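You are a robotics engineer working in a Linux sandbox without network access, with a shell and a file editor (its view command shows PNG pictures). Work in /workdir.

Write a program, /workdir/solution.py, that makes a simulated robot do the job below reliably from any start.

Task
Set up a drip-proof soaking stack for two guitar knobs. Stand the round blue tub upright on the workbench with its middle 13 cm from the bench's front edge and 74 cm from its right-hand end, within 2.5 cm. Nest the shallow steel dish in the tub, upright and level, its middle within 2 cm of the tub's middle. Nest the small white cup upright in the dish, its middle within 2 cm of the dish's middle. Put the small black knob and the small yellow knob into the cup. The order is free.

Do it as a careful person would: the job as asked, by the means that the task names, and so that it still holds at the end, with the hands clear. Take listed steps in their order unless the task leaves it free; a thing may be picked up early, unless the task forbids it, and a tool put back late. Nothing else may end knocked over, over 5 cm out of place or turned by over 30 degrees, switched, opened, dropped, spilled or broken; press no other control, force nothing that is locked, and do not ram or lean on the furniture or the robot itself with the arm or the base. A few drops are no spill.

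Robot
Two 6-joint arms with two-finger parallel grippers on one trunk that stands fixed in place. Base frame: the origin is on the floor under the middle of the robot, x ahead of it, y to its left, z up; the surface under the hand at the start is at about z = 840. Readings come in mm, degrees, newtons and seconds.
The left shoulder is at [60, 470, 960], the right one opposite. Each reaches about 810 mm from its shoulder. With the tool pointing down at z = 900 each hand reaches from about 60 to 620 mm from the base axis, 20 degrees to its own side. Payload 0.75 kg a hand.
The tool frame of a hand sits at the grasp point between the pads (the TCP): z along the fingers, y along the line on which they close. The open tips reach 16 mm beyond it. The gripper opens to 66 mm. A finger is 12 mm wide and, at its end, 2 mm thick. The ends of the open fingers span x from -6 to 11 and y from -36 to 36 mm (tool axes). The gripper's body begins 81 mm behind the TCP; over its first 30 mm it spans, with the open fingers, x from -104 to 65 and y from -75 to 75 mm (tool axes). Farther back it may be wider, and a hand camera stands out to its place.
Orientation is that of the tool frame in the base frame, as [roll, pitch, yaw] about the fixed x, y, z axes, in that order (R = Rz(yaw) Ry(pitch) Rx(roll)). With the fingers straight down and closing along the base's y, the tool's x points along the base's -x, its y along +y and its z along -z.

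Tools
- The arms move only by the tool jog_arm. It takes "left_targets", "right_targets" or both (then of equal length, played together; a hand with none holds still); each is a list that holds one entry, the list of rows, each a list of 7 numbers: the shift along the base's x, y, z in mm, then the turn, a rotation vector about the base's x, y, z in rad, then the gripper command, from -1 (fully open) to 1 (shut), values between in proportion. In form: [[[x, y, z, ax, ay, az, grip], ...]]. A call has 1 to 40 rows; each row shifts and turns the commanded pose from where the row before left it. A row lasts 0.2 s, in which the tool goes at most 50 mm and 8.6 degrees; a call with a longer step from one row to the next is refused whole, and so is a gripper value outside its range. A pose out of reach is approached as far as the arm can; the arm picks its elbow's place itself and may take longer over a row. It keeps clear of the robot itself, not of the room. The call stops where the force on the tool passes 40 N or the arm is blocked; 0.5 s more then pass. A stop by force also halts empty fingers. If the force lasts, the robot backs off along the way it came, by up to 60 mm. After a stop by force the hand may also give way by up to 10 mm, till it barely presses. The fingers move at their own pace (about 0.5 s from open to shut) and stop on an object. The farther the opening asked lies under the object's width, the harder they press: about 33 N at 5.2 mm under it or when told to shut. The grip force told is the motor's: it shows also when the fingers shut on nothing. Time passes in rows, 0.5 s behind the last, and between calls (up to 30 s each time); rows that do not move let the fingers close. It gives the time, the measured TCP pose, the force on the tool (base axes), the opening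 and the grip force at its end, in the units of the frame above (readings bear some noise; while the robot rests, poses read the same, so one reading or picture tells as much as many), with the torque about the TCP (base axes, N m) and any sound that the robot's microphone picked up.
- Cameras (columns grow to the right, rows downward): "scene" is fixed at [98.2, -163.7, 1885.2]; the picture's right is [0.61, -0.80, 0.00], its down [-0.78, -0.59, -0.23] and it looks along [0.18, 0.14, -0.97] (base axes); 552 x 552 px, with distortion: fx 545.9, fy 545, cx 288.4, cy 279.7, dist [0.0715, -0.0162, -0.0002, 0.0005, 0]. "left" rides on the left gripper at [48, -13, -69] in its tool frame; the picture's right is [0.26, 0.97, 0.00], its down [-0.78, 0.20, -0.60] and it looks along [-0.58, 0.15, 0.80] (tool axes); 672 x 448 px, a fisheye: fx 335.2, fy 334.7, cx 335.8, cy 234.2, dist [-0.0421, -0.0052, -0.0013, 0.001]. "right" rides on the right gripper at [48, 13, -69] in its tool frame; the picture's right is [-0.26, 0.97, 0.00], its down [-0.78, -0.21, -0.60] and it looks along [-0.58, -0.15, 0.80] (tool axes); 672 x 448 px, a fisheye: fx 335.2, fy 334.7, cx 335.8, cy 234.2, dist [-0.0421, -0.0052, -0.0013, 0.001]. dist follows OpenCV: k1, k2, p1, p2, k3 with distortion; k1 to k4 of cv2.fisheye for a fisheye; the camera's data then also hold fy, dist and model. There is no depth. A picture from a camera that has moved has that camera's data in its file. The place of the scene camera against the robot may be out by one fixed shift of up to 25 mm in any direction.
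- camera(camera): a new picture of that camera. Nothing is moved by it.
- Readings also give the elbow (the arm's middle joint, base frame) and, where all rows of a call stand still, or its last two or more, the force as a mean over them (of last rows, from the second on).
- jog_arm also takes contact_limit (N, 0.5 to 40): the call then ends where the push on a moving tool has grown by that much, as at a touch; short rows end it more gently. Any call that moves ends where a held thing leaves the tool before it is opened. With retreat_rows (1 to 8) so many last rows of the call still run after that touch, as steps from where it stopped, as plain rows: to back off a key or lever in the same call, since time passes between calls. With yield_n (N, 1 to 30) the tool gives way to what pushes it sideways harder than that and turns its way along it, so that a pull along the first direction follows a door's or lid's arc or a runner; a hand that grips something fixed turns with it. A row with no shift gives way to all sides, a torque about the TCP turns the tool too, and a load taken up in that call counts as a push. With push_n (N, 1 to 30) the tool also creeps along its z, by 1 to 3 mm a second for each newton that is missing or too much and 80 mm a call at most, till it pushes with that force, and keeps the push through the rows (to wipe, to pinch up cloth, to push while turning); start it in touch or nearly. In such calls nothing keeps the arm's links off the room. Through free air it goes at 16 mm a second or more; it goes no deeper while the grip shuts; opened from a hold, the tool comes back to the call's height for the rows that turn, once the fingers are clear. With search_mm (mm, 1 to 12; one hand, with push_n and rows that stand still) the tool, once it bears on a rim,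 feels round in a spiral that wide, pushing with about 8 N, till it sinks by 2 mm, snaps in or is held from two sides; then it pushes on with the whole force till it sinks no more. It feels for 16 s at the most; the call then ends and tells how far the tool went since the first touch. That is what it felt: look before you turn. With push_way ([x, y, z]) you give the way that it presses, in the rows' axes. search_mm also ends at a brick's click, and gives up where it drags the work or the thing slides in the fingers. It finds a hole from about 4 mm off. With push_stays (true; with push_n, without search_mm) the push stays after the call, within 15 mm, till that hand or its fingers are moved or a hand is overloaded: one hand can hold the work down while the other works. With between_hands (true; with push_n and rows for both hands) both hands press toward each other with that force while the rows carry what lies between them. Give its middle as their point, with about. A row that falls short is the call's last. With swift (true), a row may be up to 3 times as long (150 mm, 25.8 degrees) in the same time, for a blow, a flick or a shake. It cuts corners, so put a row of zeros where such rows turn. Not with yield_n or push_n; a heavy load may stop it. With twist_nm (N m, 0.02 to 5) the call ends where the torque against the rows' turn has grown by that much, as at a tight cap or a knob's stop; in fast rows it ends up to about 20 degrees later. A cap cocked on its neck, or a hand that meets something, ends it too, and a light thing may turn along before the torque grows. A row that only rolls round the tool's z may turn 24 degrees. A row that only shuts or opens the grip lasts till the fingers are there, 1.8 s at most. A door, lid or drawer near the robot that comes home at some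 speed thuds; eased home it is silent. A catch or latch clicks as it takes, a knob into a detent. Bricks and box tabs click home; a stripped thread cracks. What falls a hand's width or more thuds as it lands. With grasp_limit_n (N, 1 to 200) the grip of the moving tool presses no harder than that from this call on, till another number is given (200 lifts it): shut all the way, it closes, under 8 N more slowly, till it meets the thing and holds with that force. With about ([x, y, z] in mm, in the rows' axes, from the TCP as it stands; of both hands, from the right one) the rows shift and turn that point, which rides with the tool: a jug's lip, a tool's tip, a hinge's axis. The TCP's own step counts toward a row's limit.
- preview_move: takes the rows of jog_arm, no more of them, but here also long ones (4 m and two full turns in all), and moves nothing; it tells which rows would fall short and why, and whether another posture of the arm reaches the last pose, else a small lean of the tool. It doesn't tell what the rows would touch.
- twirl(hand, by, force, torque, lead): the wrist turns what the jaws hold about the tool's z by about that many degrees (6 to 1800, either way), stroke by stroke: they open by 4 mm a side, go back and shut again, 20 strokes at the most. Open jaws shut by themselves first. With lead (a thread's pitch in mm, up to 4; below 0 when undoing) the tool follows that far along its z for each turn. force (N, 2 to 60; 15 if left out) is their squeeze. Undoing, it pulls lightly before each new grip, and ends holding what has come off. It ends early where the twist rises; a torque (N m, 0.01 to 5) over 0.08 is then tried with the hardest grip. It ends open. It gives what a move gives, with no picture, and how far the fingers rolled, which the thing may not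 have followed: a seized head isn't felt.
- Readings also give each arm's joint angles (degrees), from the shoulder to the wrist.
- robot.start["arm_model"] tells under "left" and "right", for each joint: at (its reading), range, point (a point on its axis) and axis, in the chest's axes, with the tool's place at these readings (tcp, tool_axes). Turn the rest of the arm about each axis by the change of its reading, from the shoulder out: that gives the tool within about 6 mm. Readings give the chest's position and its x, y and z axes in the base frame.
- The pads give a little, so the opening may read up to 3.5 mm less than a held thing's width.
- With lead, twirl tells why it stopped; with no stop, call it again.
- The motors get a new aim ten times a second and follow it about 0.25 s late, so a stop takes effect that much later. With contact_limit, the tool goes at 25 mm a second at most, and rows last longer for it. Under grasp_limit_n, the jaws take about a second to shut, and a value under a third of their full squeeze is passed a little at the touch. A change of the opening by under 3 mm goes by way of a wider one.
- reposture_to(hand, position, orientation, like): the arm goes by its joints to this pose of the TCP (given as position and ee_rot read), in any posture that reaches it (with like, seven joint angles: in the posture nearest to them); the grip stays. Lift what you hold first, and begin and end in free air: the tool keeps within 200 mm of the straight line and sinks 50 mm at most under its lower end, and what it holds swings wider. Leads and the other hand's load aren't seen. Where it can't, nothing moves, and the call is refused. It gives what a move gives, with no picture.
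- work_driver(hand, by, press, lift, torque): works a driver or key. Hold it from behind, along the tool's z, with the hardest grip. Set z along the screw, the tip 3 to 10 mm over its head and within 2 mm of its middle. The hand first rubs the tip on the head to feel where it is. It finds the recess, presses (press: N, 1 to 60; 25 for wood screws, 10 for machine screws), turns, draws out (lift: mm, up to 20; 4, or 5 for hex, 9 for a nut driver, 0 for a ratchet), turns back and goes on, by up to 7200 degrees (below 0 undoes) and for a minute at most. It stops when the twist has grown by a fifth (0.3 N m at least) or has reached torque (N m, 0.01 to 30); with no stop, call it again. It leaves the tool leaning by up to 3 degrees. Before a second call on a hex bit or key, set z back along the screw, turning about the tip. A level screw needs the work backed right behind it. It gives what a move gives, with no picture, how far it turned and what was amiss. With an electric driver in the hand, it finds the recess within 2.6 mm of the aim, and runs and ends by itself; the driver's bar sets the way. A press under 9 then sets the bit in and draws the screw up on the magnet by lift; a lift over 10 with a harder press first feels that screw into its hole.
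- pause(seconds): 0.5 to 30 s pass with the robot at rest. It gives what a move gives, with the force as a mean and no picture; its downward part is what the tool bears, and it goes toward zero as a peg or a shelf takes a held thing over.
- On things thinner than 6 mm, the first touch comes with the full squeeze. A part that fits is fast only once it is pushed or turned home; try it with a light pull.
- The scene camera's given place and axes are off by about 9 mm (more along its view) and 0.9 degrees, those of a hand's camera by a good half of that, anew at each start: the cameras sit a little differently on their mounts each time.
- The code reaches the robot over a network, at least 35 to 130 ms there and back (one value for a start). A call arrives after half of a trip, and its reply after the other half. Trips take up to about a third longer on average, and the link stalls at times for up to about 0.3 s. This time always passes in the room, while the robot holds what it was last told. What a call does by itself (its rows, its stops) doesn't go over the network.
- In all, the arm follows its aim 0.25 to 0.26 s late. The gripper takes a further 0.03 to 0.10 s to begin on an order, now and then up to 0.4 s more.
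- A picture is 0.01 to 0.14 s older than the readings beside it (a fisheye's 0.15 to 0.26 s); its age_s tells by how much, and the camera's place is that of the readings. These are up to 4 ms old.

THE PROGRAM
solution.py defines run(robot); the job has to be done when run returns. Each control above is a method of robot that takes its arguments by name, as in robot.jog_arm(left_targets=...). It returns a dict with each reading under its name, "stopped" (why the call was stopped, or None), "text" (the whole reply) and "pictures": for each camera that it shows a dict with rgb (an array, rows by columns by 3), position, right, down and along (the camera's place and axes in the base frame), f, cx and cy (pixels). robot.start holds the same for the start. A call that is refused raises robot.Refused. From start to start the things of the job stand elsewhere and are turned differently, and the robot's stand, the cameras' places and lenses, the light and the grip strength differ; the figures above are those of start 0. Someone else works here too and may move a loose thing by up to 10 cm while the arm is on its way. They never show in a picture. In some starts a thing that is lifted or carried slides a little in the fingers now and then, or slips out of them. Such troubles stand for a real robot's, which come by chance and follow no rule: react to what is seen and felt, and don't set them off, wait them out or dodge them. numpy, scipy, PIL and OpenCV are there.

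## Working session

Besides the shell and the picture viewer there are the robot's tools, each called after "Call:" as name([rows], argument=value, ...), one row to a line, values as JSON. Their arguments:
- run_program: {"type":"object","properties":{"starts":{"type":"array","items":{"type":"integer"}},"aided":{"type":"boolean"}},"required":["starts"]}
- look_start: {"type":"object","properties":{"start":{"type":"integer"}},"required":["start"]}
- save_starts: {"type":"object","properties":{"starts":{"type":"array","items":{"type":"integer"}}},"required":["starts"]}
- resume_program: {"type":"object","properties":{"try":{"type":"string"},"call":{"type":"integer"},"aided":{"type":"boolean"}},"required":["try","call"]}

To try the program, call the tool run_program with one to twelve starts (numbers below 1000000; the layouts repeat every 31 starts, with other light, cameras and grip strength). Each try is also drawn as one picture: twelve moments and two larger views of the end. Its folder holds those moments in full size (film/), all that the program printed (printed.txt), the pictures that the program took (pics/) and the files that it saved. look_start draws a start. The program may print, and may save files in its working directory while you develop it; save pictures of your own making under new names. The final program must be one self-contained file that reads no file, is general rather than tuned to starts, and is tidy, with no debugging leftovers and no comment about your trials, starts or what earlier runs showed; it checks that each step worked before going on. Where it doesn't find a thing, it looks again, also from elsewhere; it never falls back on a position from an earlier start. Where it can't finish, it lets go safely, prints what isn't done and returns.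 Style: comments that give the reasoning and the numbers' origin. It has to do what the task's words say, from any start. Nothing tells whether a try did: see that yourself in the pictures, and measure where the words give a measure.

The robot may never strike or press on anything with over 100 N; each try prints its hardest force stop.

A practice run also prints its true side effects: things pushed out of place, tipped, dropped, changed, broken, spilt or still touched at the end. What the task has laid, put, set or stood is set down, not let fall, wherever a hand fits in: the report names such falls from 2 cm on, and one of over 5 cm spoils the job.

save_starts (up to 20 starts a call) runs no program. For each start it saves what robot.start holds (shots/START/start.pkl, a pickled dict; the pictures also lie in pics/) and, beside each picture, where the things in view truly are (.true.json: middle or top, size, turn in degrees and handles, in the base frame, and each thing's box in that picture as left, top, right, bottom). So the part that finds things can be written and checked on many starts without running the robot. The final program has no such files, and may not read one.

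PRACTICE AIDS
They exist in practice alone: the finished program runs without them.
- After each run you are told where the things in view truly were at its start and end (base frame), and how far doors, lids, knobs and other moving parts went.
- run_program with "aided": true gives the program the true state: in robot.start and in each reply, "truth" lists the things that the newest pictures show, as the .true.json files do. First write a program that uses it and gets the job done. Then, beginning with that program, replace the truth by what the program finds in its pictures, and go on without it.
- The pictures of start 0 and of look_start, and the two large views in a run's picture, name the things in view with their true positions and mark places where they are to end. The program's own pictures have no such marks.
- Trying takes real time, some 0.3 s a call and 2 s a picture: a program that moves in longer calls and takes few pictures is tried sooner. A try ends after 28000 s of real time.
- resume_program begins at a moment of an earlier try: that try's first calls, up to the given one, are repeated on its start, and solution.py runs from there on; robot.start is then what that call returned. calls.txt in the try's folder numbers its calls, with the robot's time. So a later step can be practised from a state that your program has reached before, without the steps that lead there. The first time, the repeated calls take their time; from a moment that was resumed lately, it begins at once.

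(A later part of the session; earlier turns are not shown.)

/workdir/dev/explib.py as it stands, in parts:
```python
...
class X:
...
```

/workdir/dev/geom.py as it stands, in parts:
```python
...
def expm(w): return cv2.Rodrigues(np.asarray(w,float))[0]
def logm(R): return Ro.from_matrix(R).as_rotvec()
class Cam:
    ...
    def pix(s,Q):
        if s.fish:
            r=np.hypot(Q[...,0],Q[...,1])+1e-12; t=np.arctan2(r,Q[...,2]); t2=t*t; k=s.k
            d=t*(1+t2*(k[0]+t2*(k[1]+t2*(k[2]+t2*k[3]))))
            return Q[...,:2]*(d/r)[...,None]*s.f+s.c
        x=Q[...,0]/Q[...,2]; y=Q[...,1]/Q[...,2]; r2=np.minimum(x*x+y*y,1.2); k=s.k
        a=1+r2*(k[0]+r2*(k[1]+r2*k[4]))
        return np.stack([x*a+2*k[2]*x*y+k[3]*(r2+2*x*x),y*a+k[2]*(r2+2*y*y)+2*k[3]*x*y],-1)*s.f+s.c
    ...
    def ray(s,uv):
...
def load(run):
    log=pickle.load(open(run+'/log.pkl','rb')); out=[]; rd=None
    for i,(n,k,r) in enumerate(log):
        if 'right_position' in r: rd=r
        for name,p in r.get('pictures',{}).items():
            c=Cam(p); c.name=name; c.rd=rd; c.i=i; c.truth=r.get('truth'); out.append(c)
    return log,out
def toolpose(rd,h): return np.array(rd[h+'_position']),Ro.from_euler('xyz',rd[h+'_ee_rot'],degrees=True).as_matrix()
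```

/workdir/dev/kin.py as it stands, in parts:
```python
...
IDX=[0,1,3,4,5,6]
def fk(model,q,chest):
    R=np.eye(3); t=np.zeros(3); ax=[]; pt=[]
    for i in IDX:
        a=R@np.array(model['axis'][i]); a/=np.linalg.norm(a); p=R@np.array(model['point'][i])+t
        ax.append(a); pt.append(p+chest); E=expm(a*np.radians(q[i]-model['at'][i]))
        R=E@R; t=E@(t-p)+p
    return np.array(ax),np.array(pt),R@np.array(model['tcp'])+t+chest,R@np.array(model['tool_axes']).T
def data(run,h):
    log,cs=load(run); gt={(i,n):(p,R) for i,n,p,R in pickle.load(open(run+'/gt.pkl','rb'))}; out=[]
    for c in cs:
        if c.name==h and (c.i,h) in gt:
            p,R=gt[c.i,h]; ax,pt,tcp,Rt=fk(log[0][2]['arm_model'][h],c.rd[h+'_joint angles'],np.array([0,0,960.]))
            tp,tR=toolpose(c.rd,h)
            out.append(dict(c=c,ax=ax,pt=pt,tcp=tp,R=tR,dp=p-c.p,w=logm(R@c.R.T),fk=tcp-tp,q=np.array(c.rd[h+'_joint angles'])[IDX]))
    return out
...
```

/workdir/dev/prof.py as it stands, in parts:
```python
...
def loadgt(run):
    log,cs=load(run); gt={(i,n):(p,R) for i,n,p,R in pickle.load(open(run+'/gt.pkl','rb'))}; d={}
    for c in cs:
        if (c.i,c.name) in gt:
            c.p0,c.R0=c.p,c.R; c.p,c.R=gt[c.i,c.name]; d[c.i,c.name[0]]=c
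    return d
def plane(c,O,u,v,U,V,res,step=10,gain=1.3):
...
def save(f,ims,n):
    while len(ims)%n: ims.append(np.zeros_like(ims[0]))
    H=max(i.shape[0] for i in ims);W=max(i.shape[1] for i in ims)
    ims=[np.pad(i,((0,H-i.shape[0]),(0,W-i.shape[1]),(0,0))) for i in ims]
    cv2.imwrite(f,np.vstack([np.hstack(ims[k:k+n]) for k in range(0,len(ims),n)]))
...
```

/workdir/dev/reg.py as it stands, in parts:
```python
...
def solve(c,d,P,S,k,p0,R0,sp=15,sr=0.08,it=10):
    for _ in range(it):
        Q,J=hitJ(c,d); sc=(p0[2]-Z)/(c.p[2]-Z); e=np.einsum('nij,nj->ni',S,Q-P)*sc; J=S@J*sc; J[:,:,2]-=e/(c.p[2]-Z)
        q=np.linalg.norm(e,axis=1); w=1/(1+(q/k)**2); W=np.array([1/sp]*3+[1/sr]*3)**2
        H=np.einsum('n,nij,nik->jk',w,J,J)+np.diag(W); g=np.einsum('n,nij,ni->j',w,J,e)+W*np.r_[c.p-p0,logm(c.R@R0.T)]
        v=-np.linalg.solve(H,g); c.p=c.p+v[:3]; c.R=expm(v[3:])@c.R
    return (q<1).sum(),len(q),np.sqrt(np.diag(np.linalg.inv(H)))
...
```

View /workdir/dev/m1.png

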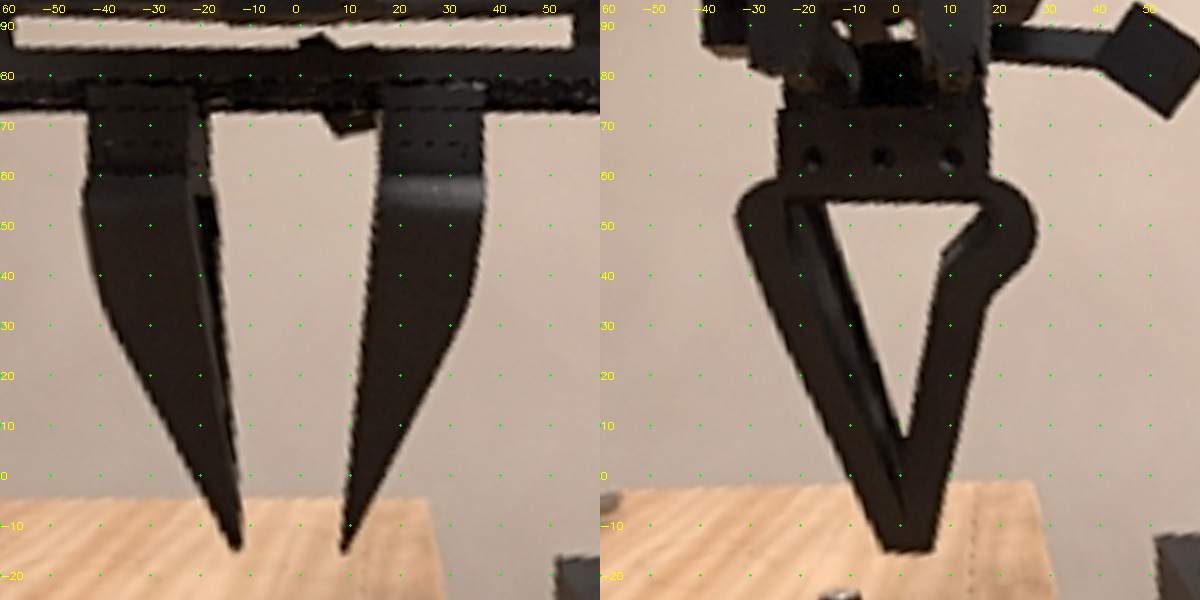

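View /workdir/dev/m2.png

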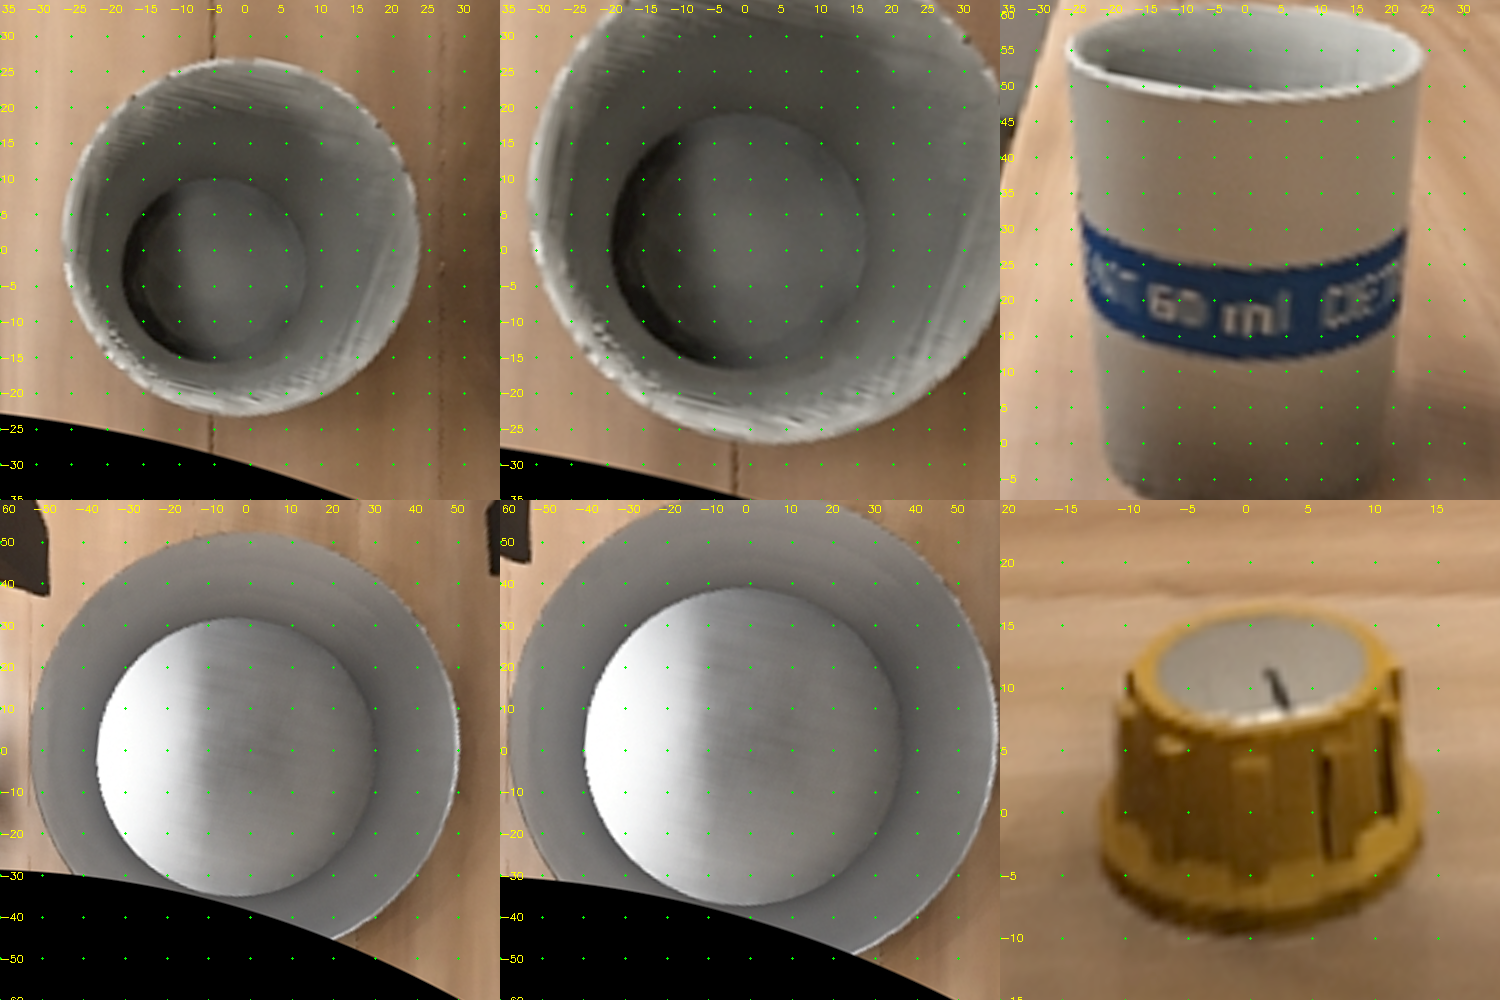

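```bash
cd /workdir/dev; cat > fric.py <<'E'
from kin import *
CH=np.array([0,0,960.])
def full(q): o=np.zeros(7); o[IDX]=q; return o
def ik(model,p,R,q):
    q=np.array(q,float)
    for _ in range(30):
        ax,pt,t,Rt=fk(model,full(q),CH); J=np.vstack([np.cross(ax,t-pt).T,ax.T*200])
        e=np.r_[p-t,200*logm(R@Rt.T)]; q+=np.degrees(np.linalg.solve(J.T@J+np.eye(6),J.T@e))
    return q
if __name__=='__main__':
  for run in sys.argv[1:]:
    log,cs=load(run); s=log[0][2]
    cmd={h:toolpose(s,h) for h in('left','right')}; prev={h:np.array(s[h+'_joint angles'])[IDX] for h in cmd}; bad=set()
    for n,k,r in log[1:]:
        if n!='jog_arm': continue
        h=list(k)[0].split('_')[0]; p,R=cmd[h]
        for row in k[h+'_targets'][0]: p=p+row[:3]; R=expm(row[3:6])@R
        cmd[h]=p,R
        if 'out of reach' in r['text']: bad.add(h)
        if h in bad: continue
        q0=np.array(r[h+'_joint angles'])[IDX]; M=s['arm_model'][h]
        qc=ik(M,p,R,q0); qm=ik(M,*toolpose(r,h),q0)
        ax,pt,t,Rt=fk(M,full(qm),CH); J=np.vstack([np.cross(ax,t-pt).T/1000,ax.T])
        tau=J.T@np.r_[r.get(h+'_mean force',r[h+'_force']),r[h+'_wrist_torque']]
        print(h[0],'moved',(qm-prev[h]).round(1),'lag',(qc-qm).round(2),'tau',tau.round(2)); prev[h]=qm
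E
python3 fric.py ../runs/003_start0 | head -18; python3 fric.py ../runs/004_start2 | head -24
```

```text
r moved [14.4 -7.5 15.4 -0.2 -7.5 14.5] lag [ 0.01 -0.86  0.22  0.23 -0.25  0.14] tau [-0.07  0.07 -3.72 -0.16 -2.13 -0.05]
r moved [ 0.1 -0.8  0.2  0.1 -0.1  0.2] lag [-0.13 -0.93  0.28  0.39 -0.36  0.12] tau [-0.35 -0.03 -3.88 -0.32 -2.13 -0.01]
r moved [ 0.  -0.2  0.2 -0.  -0.2  0.4] lag [-0.32 -0.76  0.13  0.59 -0.28 -0.34] tau [-0.37 -0.06 -3.81 -0.36 -2.06 -0.03]
r moved [-0.1 -0.   0.   0.5 -0.2 -0.5] lag [-0.39 -0.54 -0.04  0.33 -0.   -0.34] tau [ 0.17 -0.02 -2.72  0.14 -1.91  0.01]
r moved [-0.1 -0.   0.   0.1 -0.  -0.1] lag [-0.43 -0.35 -0.21  0.25  0.03 -0.39] tau [ 0.22  0.67 -0.49  0.2  -1.    0.02]
r moved [-0.1  0.  -0.   0.   0.  -0. ] lag [-0.52 -0.06 -0.47  0.25  0.01 -0.58] tau [0.36 1.34 2.41 0.26 0.39 0.03]
r moved [-0.6 -0.  -0.7 -0.  -0.  -0.6] lag [-0.36  0.6  -0.42  0.26  0.02 -0.42] tau [0.38 0.85 3.56 0.28 1.44 0.05]
r moved [ 0. -0.  0. -0.  0.  0.] lag [ 0.07 -0.01  0.18  0.26  0.02  0.01] tau [-0.42 -0.46 -1.71 -0.27 -1.02 -0.04]
r moved [ 0.4 -0.   0.  -0.  -0.   0.3] lag [-0.04  0.21 -0.04  0.26  0.01  0.  ] tau [-0.37 -0.26 -0.89 -0.24 -0.57 -0.07]
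r moved [ 0.7  0.  -0.1 -0.   0.1  0.8] lag [-0.09  0.62 -0.38  0.26 -0.05 -0.15] tau [-0.4   0.76  3.57 -0.25  1.74 -0.04]
r moved [-0.4  0.1 -0.   0.  -0.  -0.4] lag [-0.31  0.12  0.09  0.26 -0.02 -0.37] tau [ 0.33 -0.09  0.02  0.28 -0.12  0.03]
r moved [ 0.  -0.  -0.  -0.   0.3  0. ] lag [-0.35  0.19 -0.33  0.31  0.06 -0.4 ] tau [0.3  0.99 2.45 0.25 0.6  0.02]
r moved [ 0.   0.  -0.9  0.   0.8  0. ] lag [-0.39  0.27 -0.36  0.31  0.   -0.44] tau [0.22 1.07 3.25 0.17 1.06 0.04]
r moved [-0.1  0.  -0.   0.  -0.3 -0.1] lag [-0.28  0.15  0.53  0.26 -0.48 -0.34] tau [ 0.3  -0.89 -1.58  0.28 -0.07  0.05]
r moved [ 0.  -0.   0.1 -0.  -0.1  0.1] lag [-0.28  0.15  0.46  0.27 -0.43 -0.44] tau [ 0.28 -0.89 -1.8   0.22 -0.28  0.02]
r moved [-0.  -0.   0.1  0.  -0.  -0. ] lag [-0.27  0.17  0.41  0.27 -0.39 -0.43] tau [ 0.26 -0.85 -1.55  0.17 -0.14  0.02]
r moved [  0.1   0.4  20.   -0.4 -19.9  -0.2] lag [-0.26  1.2  -0.25  0.31 -0.18 -0.41] tau [-0.28 -1.41 -1.43 -0.02  0.34  0.1 ]
r moved [-0.   0.8 -0.  -0.   0.1 -0. ] lag [-0.25  1.18 -0.62  0.36 -0.06 -0.31] tau [-0.1  -0.41  1.   -0.07  0.87  0.03]
l moved [-47.4 -38.2  45.5   0.8  -7.9 -47.3] lag [ 0.82 -1.14  1.58 -0.79 -0.67  0.84] tau [ 0.09 -0.19 -4.38  0.03 -3.09  0.05]
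r moved [-35.7 -19.3  20.9   0.5  -1.5 -35.5] lag [ 0.32 -1.01  0.79 -0.47 -0.39  0.22] tau [ 0.19  0.1  -4.24  0.13 -2.99  0.11]
r moved [-0.3 -0.9  6.7  0.2 -5.4 -0.1] lag [ 0.6  -1.    0.74 -0.66 -0.71  0.32] tau [ 0.19  0.08 -4.22  0.26 -2.32  0.04]
r moved [-31.1  -0.6  -0.1   0.3   0.  -31.2] lag [ 0.71  0.1   0.4  -0.96 -0.79  0.49] tau [0.09 0.71 4.38 0.08 2.06 0.04]
r moved [-23.9  13.6 -10.5  -0.   -3.    5.6] lag [ 0.64  0.01  0.37 -0.94 -0.77  0.97] tau [ 0.17  1.45  4.95 -0.    2.81 -0.01]
r moved [ 19.2   2.4  11.4   0.  -14.2 -10.4] lag [ 0.98  0.34  0.97 -0.96 -1.37  0.85] tau [-0.23 -1.8  -1.79 -0.05  0.11  0.05]
r moved [ 25.3 -22.3  24.1  -0.1  -1.4  25. ] lag [ 1.32 -0.45  0.62 -0.84 -0.62  1.49] tau [-0.32 -0.37 -4.21 -0.18 -2.86 -0.03]
r moved [  6.6  22.2 -23.   -0.    0.3   6.5] lag [ 0.95  0.96 -0.74 -0.8  -0.08  1.2 ] tau [-0.11  1.06  4.43 -0.08  2.12 -0.08]
r moved [  0.2   3.9   8.   -0.1 -12.2   0.1] lag [ 0.78  1.02  0.23 -0.69 -0.83  1.05] tau [ 0.12 -1.79 -1.59  0.02  0.16  0.  ]
r moved [ 4.5 -1.7 11.   0.2 -7.8  4.4] lag [ 0.95 -0.46 -0.18 -0.84 -0.52  1.39] tau [-0.17  0.09 -4.52 -0.23 -2.65 -0.09]
r moved [  0.1  -0.    0.1   0.4   0.4 -40.1] lag [ 0.83 -0.41 -0.28 -1.29 -0.94  1.49] tau [ 0.18  1.53  1.04  0.03 -0.43  0.02]
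r moved [ 0.5 -0.1  0.3 -1.1 -1.  80.8] lag [ 0.32 -0.3  -0.53 -0.08  0.06  0.67] tau [-0.23  0.   -4.31 -0.2  -2.5  -0.07]
r moved [ -0.   -0.1   0.2   0.4   0.1 -39.6] lag [ 0.37 -0.2  -0.69 -0.54 -0.02  0.25] tau [ 0.04  0.65 -2.9   0.04 -2.04  0.03]
r moved [ 14.  -15.9   1.2   0.3  15.2 -15.8] lag [ 0.91 -0.53 -0.38 -0.83 -0.49  0.64] tau [-0.18  1.55  0.04 -0.14 -1.44  0.01]
r moved [ 15.    9.6 -11.7  -0.1   0.4  14.4] lag [ 0.62  1.22 -0.89 -0.68 -0.06  1.  ] tau [-0.15  1.01  4.41 -0.1   2.08 -0.04]
r moved [ -0.1   0.5  -0.7   0.4   1.  -49.8] lag [ 0.76  0.69 -0.18 -1.13 -1.05  0.86] tau [ 0.39  0.7   4.09  0.07  2.02 -0.01]
r moved [ -9.4  14.3 -18.3  -0.2   4.3  -9.2] lag [ 0.4   0.36 -0.07 -0.94 -1.21  0.28] tau [0.14 1.04 4.7  0.08 2.61 0.  ]
r moved [-0.1  0.1  0.3 -0.1 -1.  49.4] lag [ 0.48  0.28 -0.35 -0.84 -0.17  0.85] tau [-0.2  -1.58 -3.29  0.   -1.3  -0.02]
r moved [ -9.2  -0.1   1.8  20.    0.  -13.3] lag [ 0.3   0.75 -0.33 -0.43 -0.11  0.17] tau [-0.01 -1.65 -2.11  0.34 -0.69  0.  ]
r moved [ 18.4   1.9  -2.7 -39.5   3.8  25.8] lag [ 0.45  1.08 -0.95 -0.79  0.42  0.94] tau [-0.95  1.06  4.73  0.5   2.67 -0.06]
r moved [ -9.7  11.4 -17.2  20.8  20.7 -12.1] lag [ 0.26  0.93 -1.15 -0.52  0.26 -0.15] tau [ 0.22  1.25  5.03 -0.1   2.87  0.03]
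r moved [  1.4 -23.9  36.   -3.5 -50.4   1.5] lag [ 0.61 -0.84 -0.28 -1.28 -0.27  1.23] tau [-0.12  0.22 -4.46 -0.21 -2.65 -0.08]
r moved [  8.9  23.3 -37.    2.2  32.5  -6.6] lag [ 0.48  0.6  -0.8  -0.8  -0.11  0.35] tau [-0.03  1.3   4.9  -0.14  3.15 -0.03]
r moved [  9.9  18.8 -32.1   0.1  13.3   0.2] lag [ 0.55  1.18 -2.3  -0.91  0.82  0.12] tau [-0.07  3.29  6.24 -0.17  5.15  0.06]
```

```bash
cd /workdir/dev; cat > kin2.py <<'E'
from kin import *
def skew(v): return np.array([[0,-v[2],v[1]],[v[2],0,-v[0]],[-v[1],v[0],0]])
def cols(d,terms):
    c=d['c'].p; ax,pt=d['ax'],d['pt']; J=np.vstack([np.cross(ax,c-pt).T,ax.T]); C=[];P=[]
    C.append(J); P+=[0.03]*6
    C.append(np.vstack([d['R'],np.zeros((3,3))])); P+=[4]*3
    C.append(np.vstack([np.zeros((3,3)),d['R']])); P+=[0.007]*3
    if 'shift' in terms: C.append(np.vstack([np.eye(3),np.zeros((3,3))])); P+=[6]*3
    if 'tilt' in terms: C.append(np.vstack([-skew(c-pt[0])[:,:2],np.eye(3)[:,:2]])); P+=[0.008]*2
    if 'link' in terms:
        for u in (pt[2]-pt[1],pt[4]-pt[2]): C.append(np.r_[u/np.linalg.norm(u),0,0,0][:,None]); P+=[2]
    if 'turnshift' in terms:
        t=ax[1]; r=np.cross(t,[0,0,1]); C.append(np.vstack([np.c_[t,r],np.zeros((3,2))])); P+=[4]*2
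    if 'twist' in terms:
        for k in (1,2,4):
            u=pt[k+1]-pt[k] if k<4 else ax[5]; u=u/np.linalg.norm(u); v=np.cross(u,ax[k])
            for a in (u,v): C.append(np.r_[np.cross(a,c-pt[k]),a][:,None]); P+=[0.006]
    com=d['tcp']-110*d['R'][:,2]
    tau=np.array([np.cross(com-pt[i],[0,0,-1])@ax[i] for i in range(6)])
    if 'sag' in terms: C.append(J[:,1:5]*tau[1:5]/np.array([400,400,100,100])); P+=[0.01]*4
    if 'lash' in terms: C.append(J[:,3:5]*np.tanh(tau[3:5]/10)); P+=[0.005]*2
    return np.hstack(C),np.array(P)
W=np.array([1/.4]*3+[1/np.radians(.12)]*3)
for runs,h in ((['004_start0','005_start0'],'right'),(['004_start0','005_start0'],'left'),(['004_start2'],'right'),(['004_start2'],'left'),(['004_start9'],'right'),(['004_start9'],'left')):
    D=[d for r in runs for d in data('../runs/'+r,h)]
    D=[d for d in D if np.linalg.norm(d['dp'])<10.5]
    print(runs,h,len(D))
    for terms in('shift','shift tilt','shift sag','shift sag lash','shift turnshift','shift tilt sag link','shift tilt sag link twist turnshift'):
        terms=terms.split()
        A=np.vstack([cols(d,terms)[0]*W[:,None] for d in D]); P=cols(D[0],terms)[1]; b=np.concatenate([np.r_[d['dp'],d['w']]*W for d in D]); w=np.ones(len(b))
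        for _ in range(6):
            x=np.linalg.lstsq(np.vstack([A*P*w[:,None],np.eye(len(P))]),np.r_[b*w,np.zeros(len(P))],rcond=None)[0]; e=(A*P)@x-b; w=1/np.sqrt(1+(e/3)**2)
        e=e.reshape(-1,6)/W; e[:,3:]=np.degrees(e[:,3:]); x=x*P; x[P<0.1]=np.degrees(x[P<0.1])
        print('  %-38s'%' '.join(terms),'rms',e.std(0),x.round(1) if len(terms)==3 else '')
E
python3 kin2.py
```

```text
['004_start0', '005_start0'] right 44
  shift                                  rms [0.35 0.65 0.54 0.14 0.12 0.08] 
  shift tilt                             rms [0.21 0.35 0.3  0.05 0.06 0.05] 
  shift sag                              rms [0.27 0.66 0.47 0.12 0.11 0.08] 
  shift sag lash                         rms [0.26 0.65 0.47 0.12 0.11 0.08] [ 0.5  0.1 -0.3 -2.5  1.4 -0.9  0.1  2.3  1.1  0.4 -0.6 -0.1 -0.1  4.6 -1.1  0.4 -0.4  0.2 -0.2 -0.1  0.1]
  shift turnshift                        rms [0.31 0.66 0.53 0.14 0.12 0.08] 
  shift tilt sag link                    rms [0.23 0.28 0.23 0.05 0.06 0.04] 
  shift tilt sag link twist turnshift    rms [0.23 0.27 0.22 0.06 0.06 0.04] 
['004_start0', '005_start0'] left 25
  shift                                  rms [0.4  0.51 0.67 0.06 0.14 0.09] 
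  shift tilt                             rms [0.38 0.49 0.53 0.06 0.09 0.07] 
  shift sag                              rms [0.4  0.52 0.61 0.07 0.1  0.08] 
  shift sag lash                         rms [0.41 0.52 0.61 0.07 0.09 0.08] [-0.7  0.5 -0.6  2.9  1.  -1.7 -1.1 -6.5  4.  -0.4 -0.2  0.2  2.6  5.3 -0.4 -0.2  0.2 -0.  -0.  -0.1 -0.1]
  shift turnshift                        rms [0.39 0.49 0.61 0.06 0.14 0.09] 
  shift tilt sag link                    rms [0.38 0.5  0.44 0.06 0.09 0.05] 
  shift tilt sag link twist turnshift    rms [0.39 0.46 0.43 0.06 0.08 0.04] 
['004_start2'] right 29
  shift                                  rms [0.32 0.35 0.66 0.18 0.12 0.07] 
  shift tilt                             rms [0.27 0.35 0.41 0.07 0.07 0.06] 
  shift sag                              rms [0.34 0.35 0.52 0.16 0.13 0.07] 
  shift sag lash                         rms [0.33 0.35 0.52 0.16 0.13 0.07] [-0.8  0.2  0.1  2.3  0.4 -0.  -6.8 -1.   2.7  0.   0.2 -0.  -2.1  0.3 -0.7 -0.2 -0.7 -0.1 -0.2  0.1  0.1]
  shift turnshift                        rms [0.31 0.29 0.64 0.18 0.12 0.07] 
  shift tilt sag link                    rms [0.26 0.31 0.34 0.07 0.07 0.06] 
  shift tilt sag link twist turnshift    rms [0.26 0.3  0.33 0.07 0.07 0.06] 
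['004_start2'] left 12
  shift                                  rms [0.45 0.64 0.76 0.12 0.12 0.07] 
  shift tilt                             rms [0.44 0.64 0.75 0.13 0.12 0.07] 
  shift sag                              rms [0.47 0.67 0.72 0.11 0.12 0.07] 
  shift sag lash                         rms [0.46 0.67 0.73 0.11 0.11 0.07] [ 1.   0.3 -0.3 -3.2 -0.3 -0.9 -0.4 -3.5 -0.7 -0.1 -0.   0.1 -2.  -0.7  2.3  0.1 -0.3 -0.   0.  -0.   0.1]
  shift turnshift                        rms [0.41 0.63 0.75 0.12 0.12 0.07] 
  shift tilt sag link                    rms [0.41 0.65 0.74 0.11 0.11 0.07] 
  shift tilt sag link twist turnshift    rms [0.34 0.6  0.72 0.11 0.12 0.07] 
['004_start9'] right 4
  shift                                  rms [0.09 0.05 0.19 0.05 0.02 0.07] 
  shift tilt                             rms [0.1  0.06 0.13 0.04 0.01 0.07] 
  shift sag                              rms [0.09 0.07 0.18 0.04 0.01 0.07] 
  shift sag lash                         rms [0.09 0.07 0.18 0.04 0.01 0.06] [-0.2 -0.1 -0.3 -0.2 -1.3  4.5  4.4  1.5 -1.4 -0.1 -0.2  0.2 -5.  -0.1  3.7 -0.1 -0.1  0.  -0.1  0.  -0. ]
  shift turnshift                        rms [0.07 0.07 0.19 0.06 0.02 0.07] 
  shift tilt sag link                    rms [0.09 0.05 0.15 0.03 0.01 0.07] 
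  shift tilt sag link twist turnshift    rms [0.04 0.02 0.14 0.03 0.01 0.05] 
['004_start9'] left 12
  shift                                  rms [0.21 0.32 0.14 0.04 0.05 0.04] 
  shift tilt                             rms [0.2  0.32 0.13 0.04 0.05 0.04] 
  shift sag                              rms [0.21 0.31 0.14 0.04 0.05 0.04] 
  shift sag lash                         rms [0.21 0.31 0.14 0.04 0.05 0.04] [ 0.5  0.1 -0.1 -0.9 -0.   0.6 -0.1 -1.   2.3 -0.4 -0.2 -0.   0.6  1.9 -5.1  0.  -0.  -0.  -0.  -0.  -0. ]
  shift turnshift                        rms [0.15 0.3  0.14 0.04 0.05 0.04] 
  shift tilt sag link                    rms [0.21 0.3  0.11 0.04 0.05 0.04] 
  shift tilt sag link twist turnshift    rms [0.14 0.3  0.1  0.04 0.05 0.03] 
```

```bash
cd /workdir/dev; cat > prof2.py <<'E'
from prof import *
d=loadgt('../runs/005_start0'); X,Y,Zv=np.eye(3); ims=[]
ims.append(plane(d[36,'l'],[367,184,911],X,Y,(-110,110),(-110,110),0.42,20,1.8))
ims.append(plane(d[36,'l'],[367,184,844],X,Y,(-110,110),(-110,110),0.42,20,1.8))
ims.append(plane(d[42,'l'],[367,184,840],X,Zv,(-110,110),(-60,100),0.42,20,1.8))
e=loadgt('../runs/004_start0')
ims.append(plane(e[17,'r'],[395,-342,853],X,Y,(-16,16),(-16,16),0.062,5))
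c=d[2,'r']
for box in((195,185),(415,130)):
    im=cv2.resize(c.rgb[box[1]:box[1]+65,box[0]:box[0]+65,::-1],None,fx=8,fy=8,interpolation=cv2.INTER_NEAREST); ims.append((255*(im/255.)**0.6).astype(np.uint8))
save('m2.png',ims,3)
E
python3 prof2.py
```

```text
(no output)
```

View /workdir/dev/m2.png

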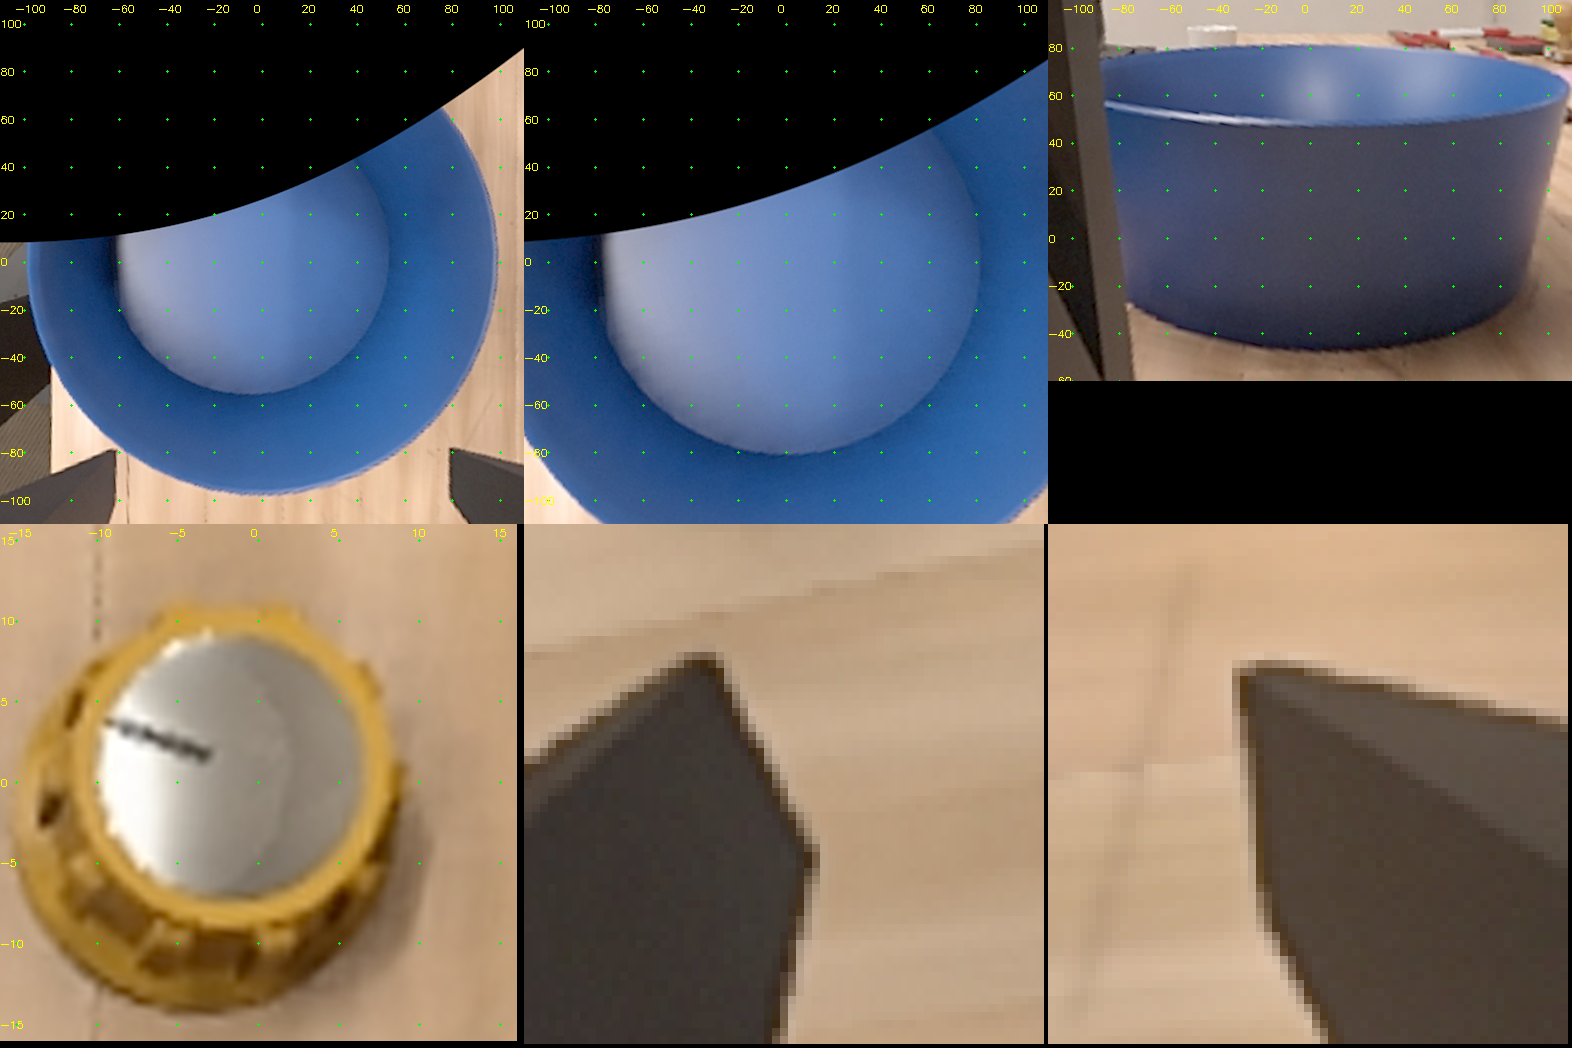

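```bash
cd /workdir/dev; cat > fing.py <<'E'
from geom import *
import glob
from scipy.optimize import least_squares
from scipy.ndimage import map_coordinates
def mount0(h):
    s=1 if h=='right' else -1
    al=np.array([-0.577,-0.153*s,0.802]); ri=np.array([-0.256*s,0.9666,0]); M=np.array([ri,np.cross(al,ri),al]).T; U,_,V=np.linalg.svd(M)
    return np.array([47.9,12.7*s,-68.9]),U@V
def segs(m,g):
    xa,xb,to,ti,sa,so,sb,si=m; out=[]
    for s in(1,-1):
        for A,B in(((xa+2*sa,to+2*so,14),(xa+28*sa,to+28*so,-12)),((xa-1.5,ti,16),(xb+1.5,ti,16)),((xb-2*sb,ti+2*si,14),(xb-28*sb,ti+28*si,-12))):
            A=np.array(A,float);B=np.array(B,float); A[1]=s*(A[1]+g/2);B[1]=s*(B[1]+g/2); out.append((A,B,np.array([2,s*(g/2+5),2.])))
    return out
def spokes(c,p,R,m,g):
    P=[];N=[];I=[]
    for k,(A,B,C) in enumerate(segs(m,g)):
        t=np.linspace(0,1,6 if k%3==1 else 12)[:,None]; Q=A+t*(B-A)
        a=c.pix((Q-p)@R); d=c.pix((Q+0.01*(B-A)-p)@R)-a; n=np.c_[-d[:,1],d[:,0]]/np.linalg.norm(d,axis=1,keepdims=True)
        n*=np.sign(((a-c.pix((C-p)@R))*n).sum(1).mean()); P.append(a);N.append(n);I+=[k]*len(a)
    return np.vstack(P),np.vstack(N),np.array(I)
def res(rays,I,p,R,m,g):
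    n=np.array([np.cross(A-p,B-p) for A,B,_ in segs(m,g)]); n/=np.linalg.norm(n,axis=1,keepdims=True)
    return ((rays@R.T)*n[I]).sum(1)*335
def measure(c,img,p,R,m,g,first):
    L=cv2.GaussianBlur(img,(0,0),0.8)
    if first:
        Lb=np.log(cv2.GaussianBlur(img,(0,0),1.5)+15); best=-9
        P,N,I=spokes(c,p,R,m,g); Jc=[spokes(c,p+e,R,m,g)[0]-P for e in np.eye(3)]
        D=np.stack(np.meshgrid(*[np.arange(-12,12.1,1)]*3),-1).reshape(-1,3); Q=P+np.einsum('nk,kpd->npd',D,np.array(Jc))
        f=lambda U: map_coordinates(Lb,[U[...,1],U[...,0]],order=1)
        p=p+D[np.minimum(f(Q+3*N)-f(Q-3*N),0.8).mean(1).argmax()]
    for W in(8,4,3):
        P,N,I=spokes(c,p,R,m,g); t=np.arange(-W,W+.01,.25); U=P[:,None]+t[None,:,None]*N[:,None]
        v=map_coordinates(L,[U[...,1],U[...,0]],order=3,prefilter=False); G=np.gradient(v,axis=1)*4; j=G.argmax(1); ok=(G.max(1)>15)&(j>0)&(j<len(t)-1)
        rays=c.ray(U[np.arange(len(j)),j][ok]); I=I[ok]
        r=least_squares(lambda x: np.r_[res(rays,I,p+x,R,m,g),x/20],np.zeros(3),loss='cauchy',f_scale=1.5); p=p+r.x
    return p,rays,I
m=np.array([7,-3.5,1.4,0,0.24,0.52,0.49,0.08]); groups=[]
for i in range(40):
    s=pickle.load(open(f'../shots/{i}/start.pkl','rb'))
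    for h in('left','right'):
        c=Cam(s['pictures'][h]); groups.append((h,[(c,c.rgb[...,0].astype(np.float32),66.)]))
for run in('004_start0','004_start2','004_start9'):
    log,cs=load('../runs/'+run)
    for h in('left','right'):
        o=[]
        for g in(66,23):
            k=[c for c in cs if c.name==h and abs(c.rd[h+'_finger_gap']-g)<1]
            o.append((k[0],np.median([c.rgb[...,0] for c in k],0).astype(np.float32),np.mean([c.rd[h+'_finger_gap'] for c in k])))
        groups.append((h,o))
for rnd in range(2):
    obs=[];X=[]
    for n,(h,o) in enumerate(groups):
        p0,R=mount0(h); p=None
        for c,img,g in o:
            q,rays,I=measure(c,img,p0 if p is None else p,R,m,g,p is None)
            if p is None: p=q
            if g<30:
                keep=(I//3==(1 if h=='right' else 0))|(I%3==0); rays=rays[keep]; I=I[keep]
            obs.append((n,h,rays,I,g))
        X.append(np.r_[p-p0,0,0,0])
    def F(x):
        m=x[:8]; X=x[8:].reshape(-1,6); out=[]
        for n,h,rays,I,g in obs:
            p0,R=mount0(h); e=res(rays,I,p0+X[n,:3],expm(X[n,3:]/100)@R,m,g); out.append(e/np.sqrt(1+e*e)/0.6)
        return np.r_[np.concatenate(out),(X/[3,3,3,.6,.6,.6]).ravel(),(m-[7,-3.5,1.4,0,0.24,0.52,0.49,0.08])/[2,2,1,1,.1,.1,.1,.1]]
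    import scipy.sparse as sp
    x0=np.r_[m,np.ravel(X)]; S=sp.lil_matrix((len(F(x0)),len(x0))); S[:,:8]=1; k=0
    for n,h,rays,I,g in obs: S[k:k+len(I),8+6*n:14+6*n]=1; k+=len(I)
    for j in range(6*len(groups)): S[k+j,8+j]=1
    r=least_squares(F,x0,jac_sparsity=S,max_nfev=25,x_scale='jac'); m=r.x[:8]; X=r.x[8:].reshape(-1,6)
    print(m.round(3).tolist(),'rms',r.fun[:k].std()*.6,'mean',X.mean(0),'sd',X.std(0),'max',np.abs(X).max(0)); print(X[-6:])
E
export OMP_NUM_THREADS=1 OPENBLAS_NUM_THREADS=1; time python3 fing.py
```

```text
[8.095, -1.722, 2.111, -0.064, 0.205, 0.423, 0.355, 0.094] rms 0.22469351579521885 mean [-0.07 -0.18 -0.25 -0.05 -0.    0.02] sd [3.42 3.13 5.35 0.31 0.26 0.43] max [ 9.2  11.8  13.69  0.85  0.6   1.41]
[[-1.55 -6.27  3.25 -0.37 -0.02  0.01]
 [-0.51  1.82  1.62  0.27 -0.5   0.02]
 [-1.18 -3.52 -3.99  0.05  0.29  0.34]
 [-7.11 -0.79  3.8  -0.04  0.32  0.9 ]
 [-0.34 -0.88  6.18 -0.26 -0.17 -0.42]
 [ 5.43 -2.35 -7.79 -0.31  0.01  0.06]]
[8.063, -1.675, 2.148, -0.058, 0.204, 0.423, 0.353, 0.096] rms 0.17339826712360615 mean [-0.08 -0.28 -0.31 -0.11 -0.02 -0.01] sd [3.53 3.05 5.67 0.38 0.36 0.48] max [ 9.09  8.63 13.98  1.04  1.07  1.45]
[[-1.61 -6.56  3.05 -0.63  0.09 -0.14]
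 [-0.35  1.95  1.6   0.37 -0.73  0.06]
 [-1.05 -3.67 -4.38 -0.1   0.25  0.32]
 [-7.24 -0.5   3.66  0.16  0.46  1.05]
 [-0.52 -1.42  6.16 -0.78 -0.01 -0.64]
 [ 5.52 -2.44 -8.26 -0.37  0.07  0.  ]]
real	1m56.859s
user	1m53.923s
sys	0m2.231s
```

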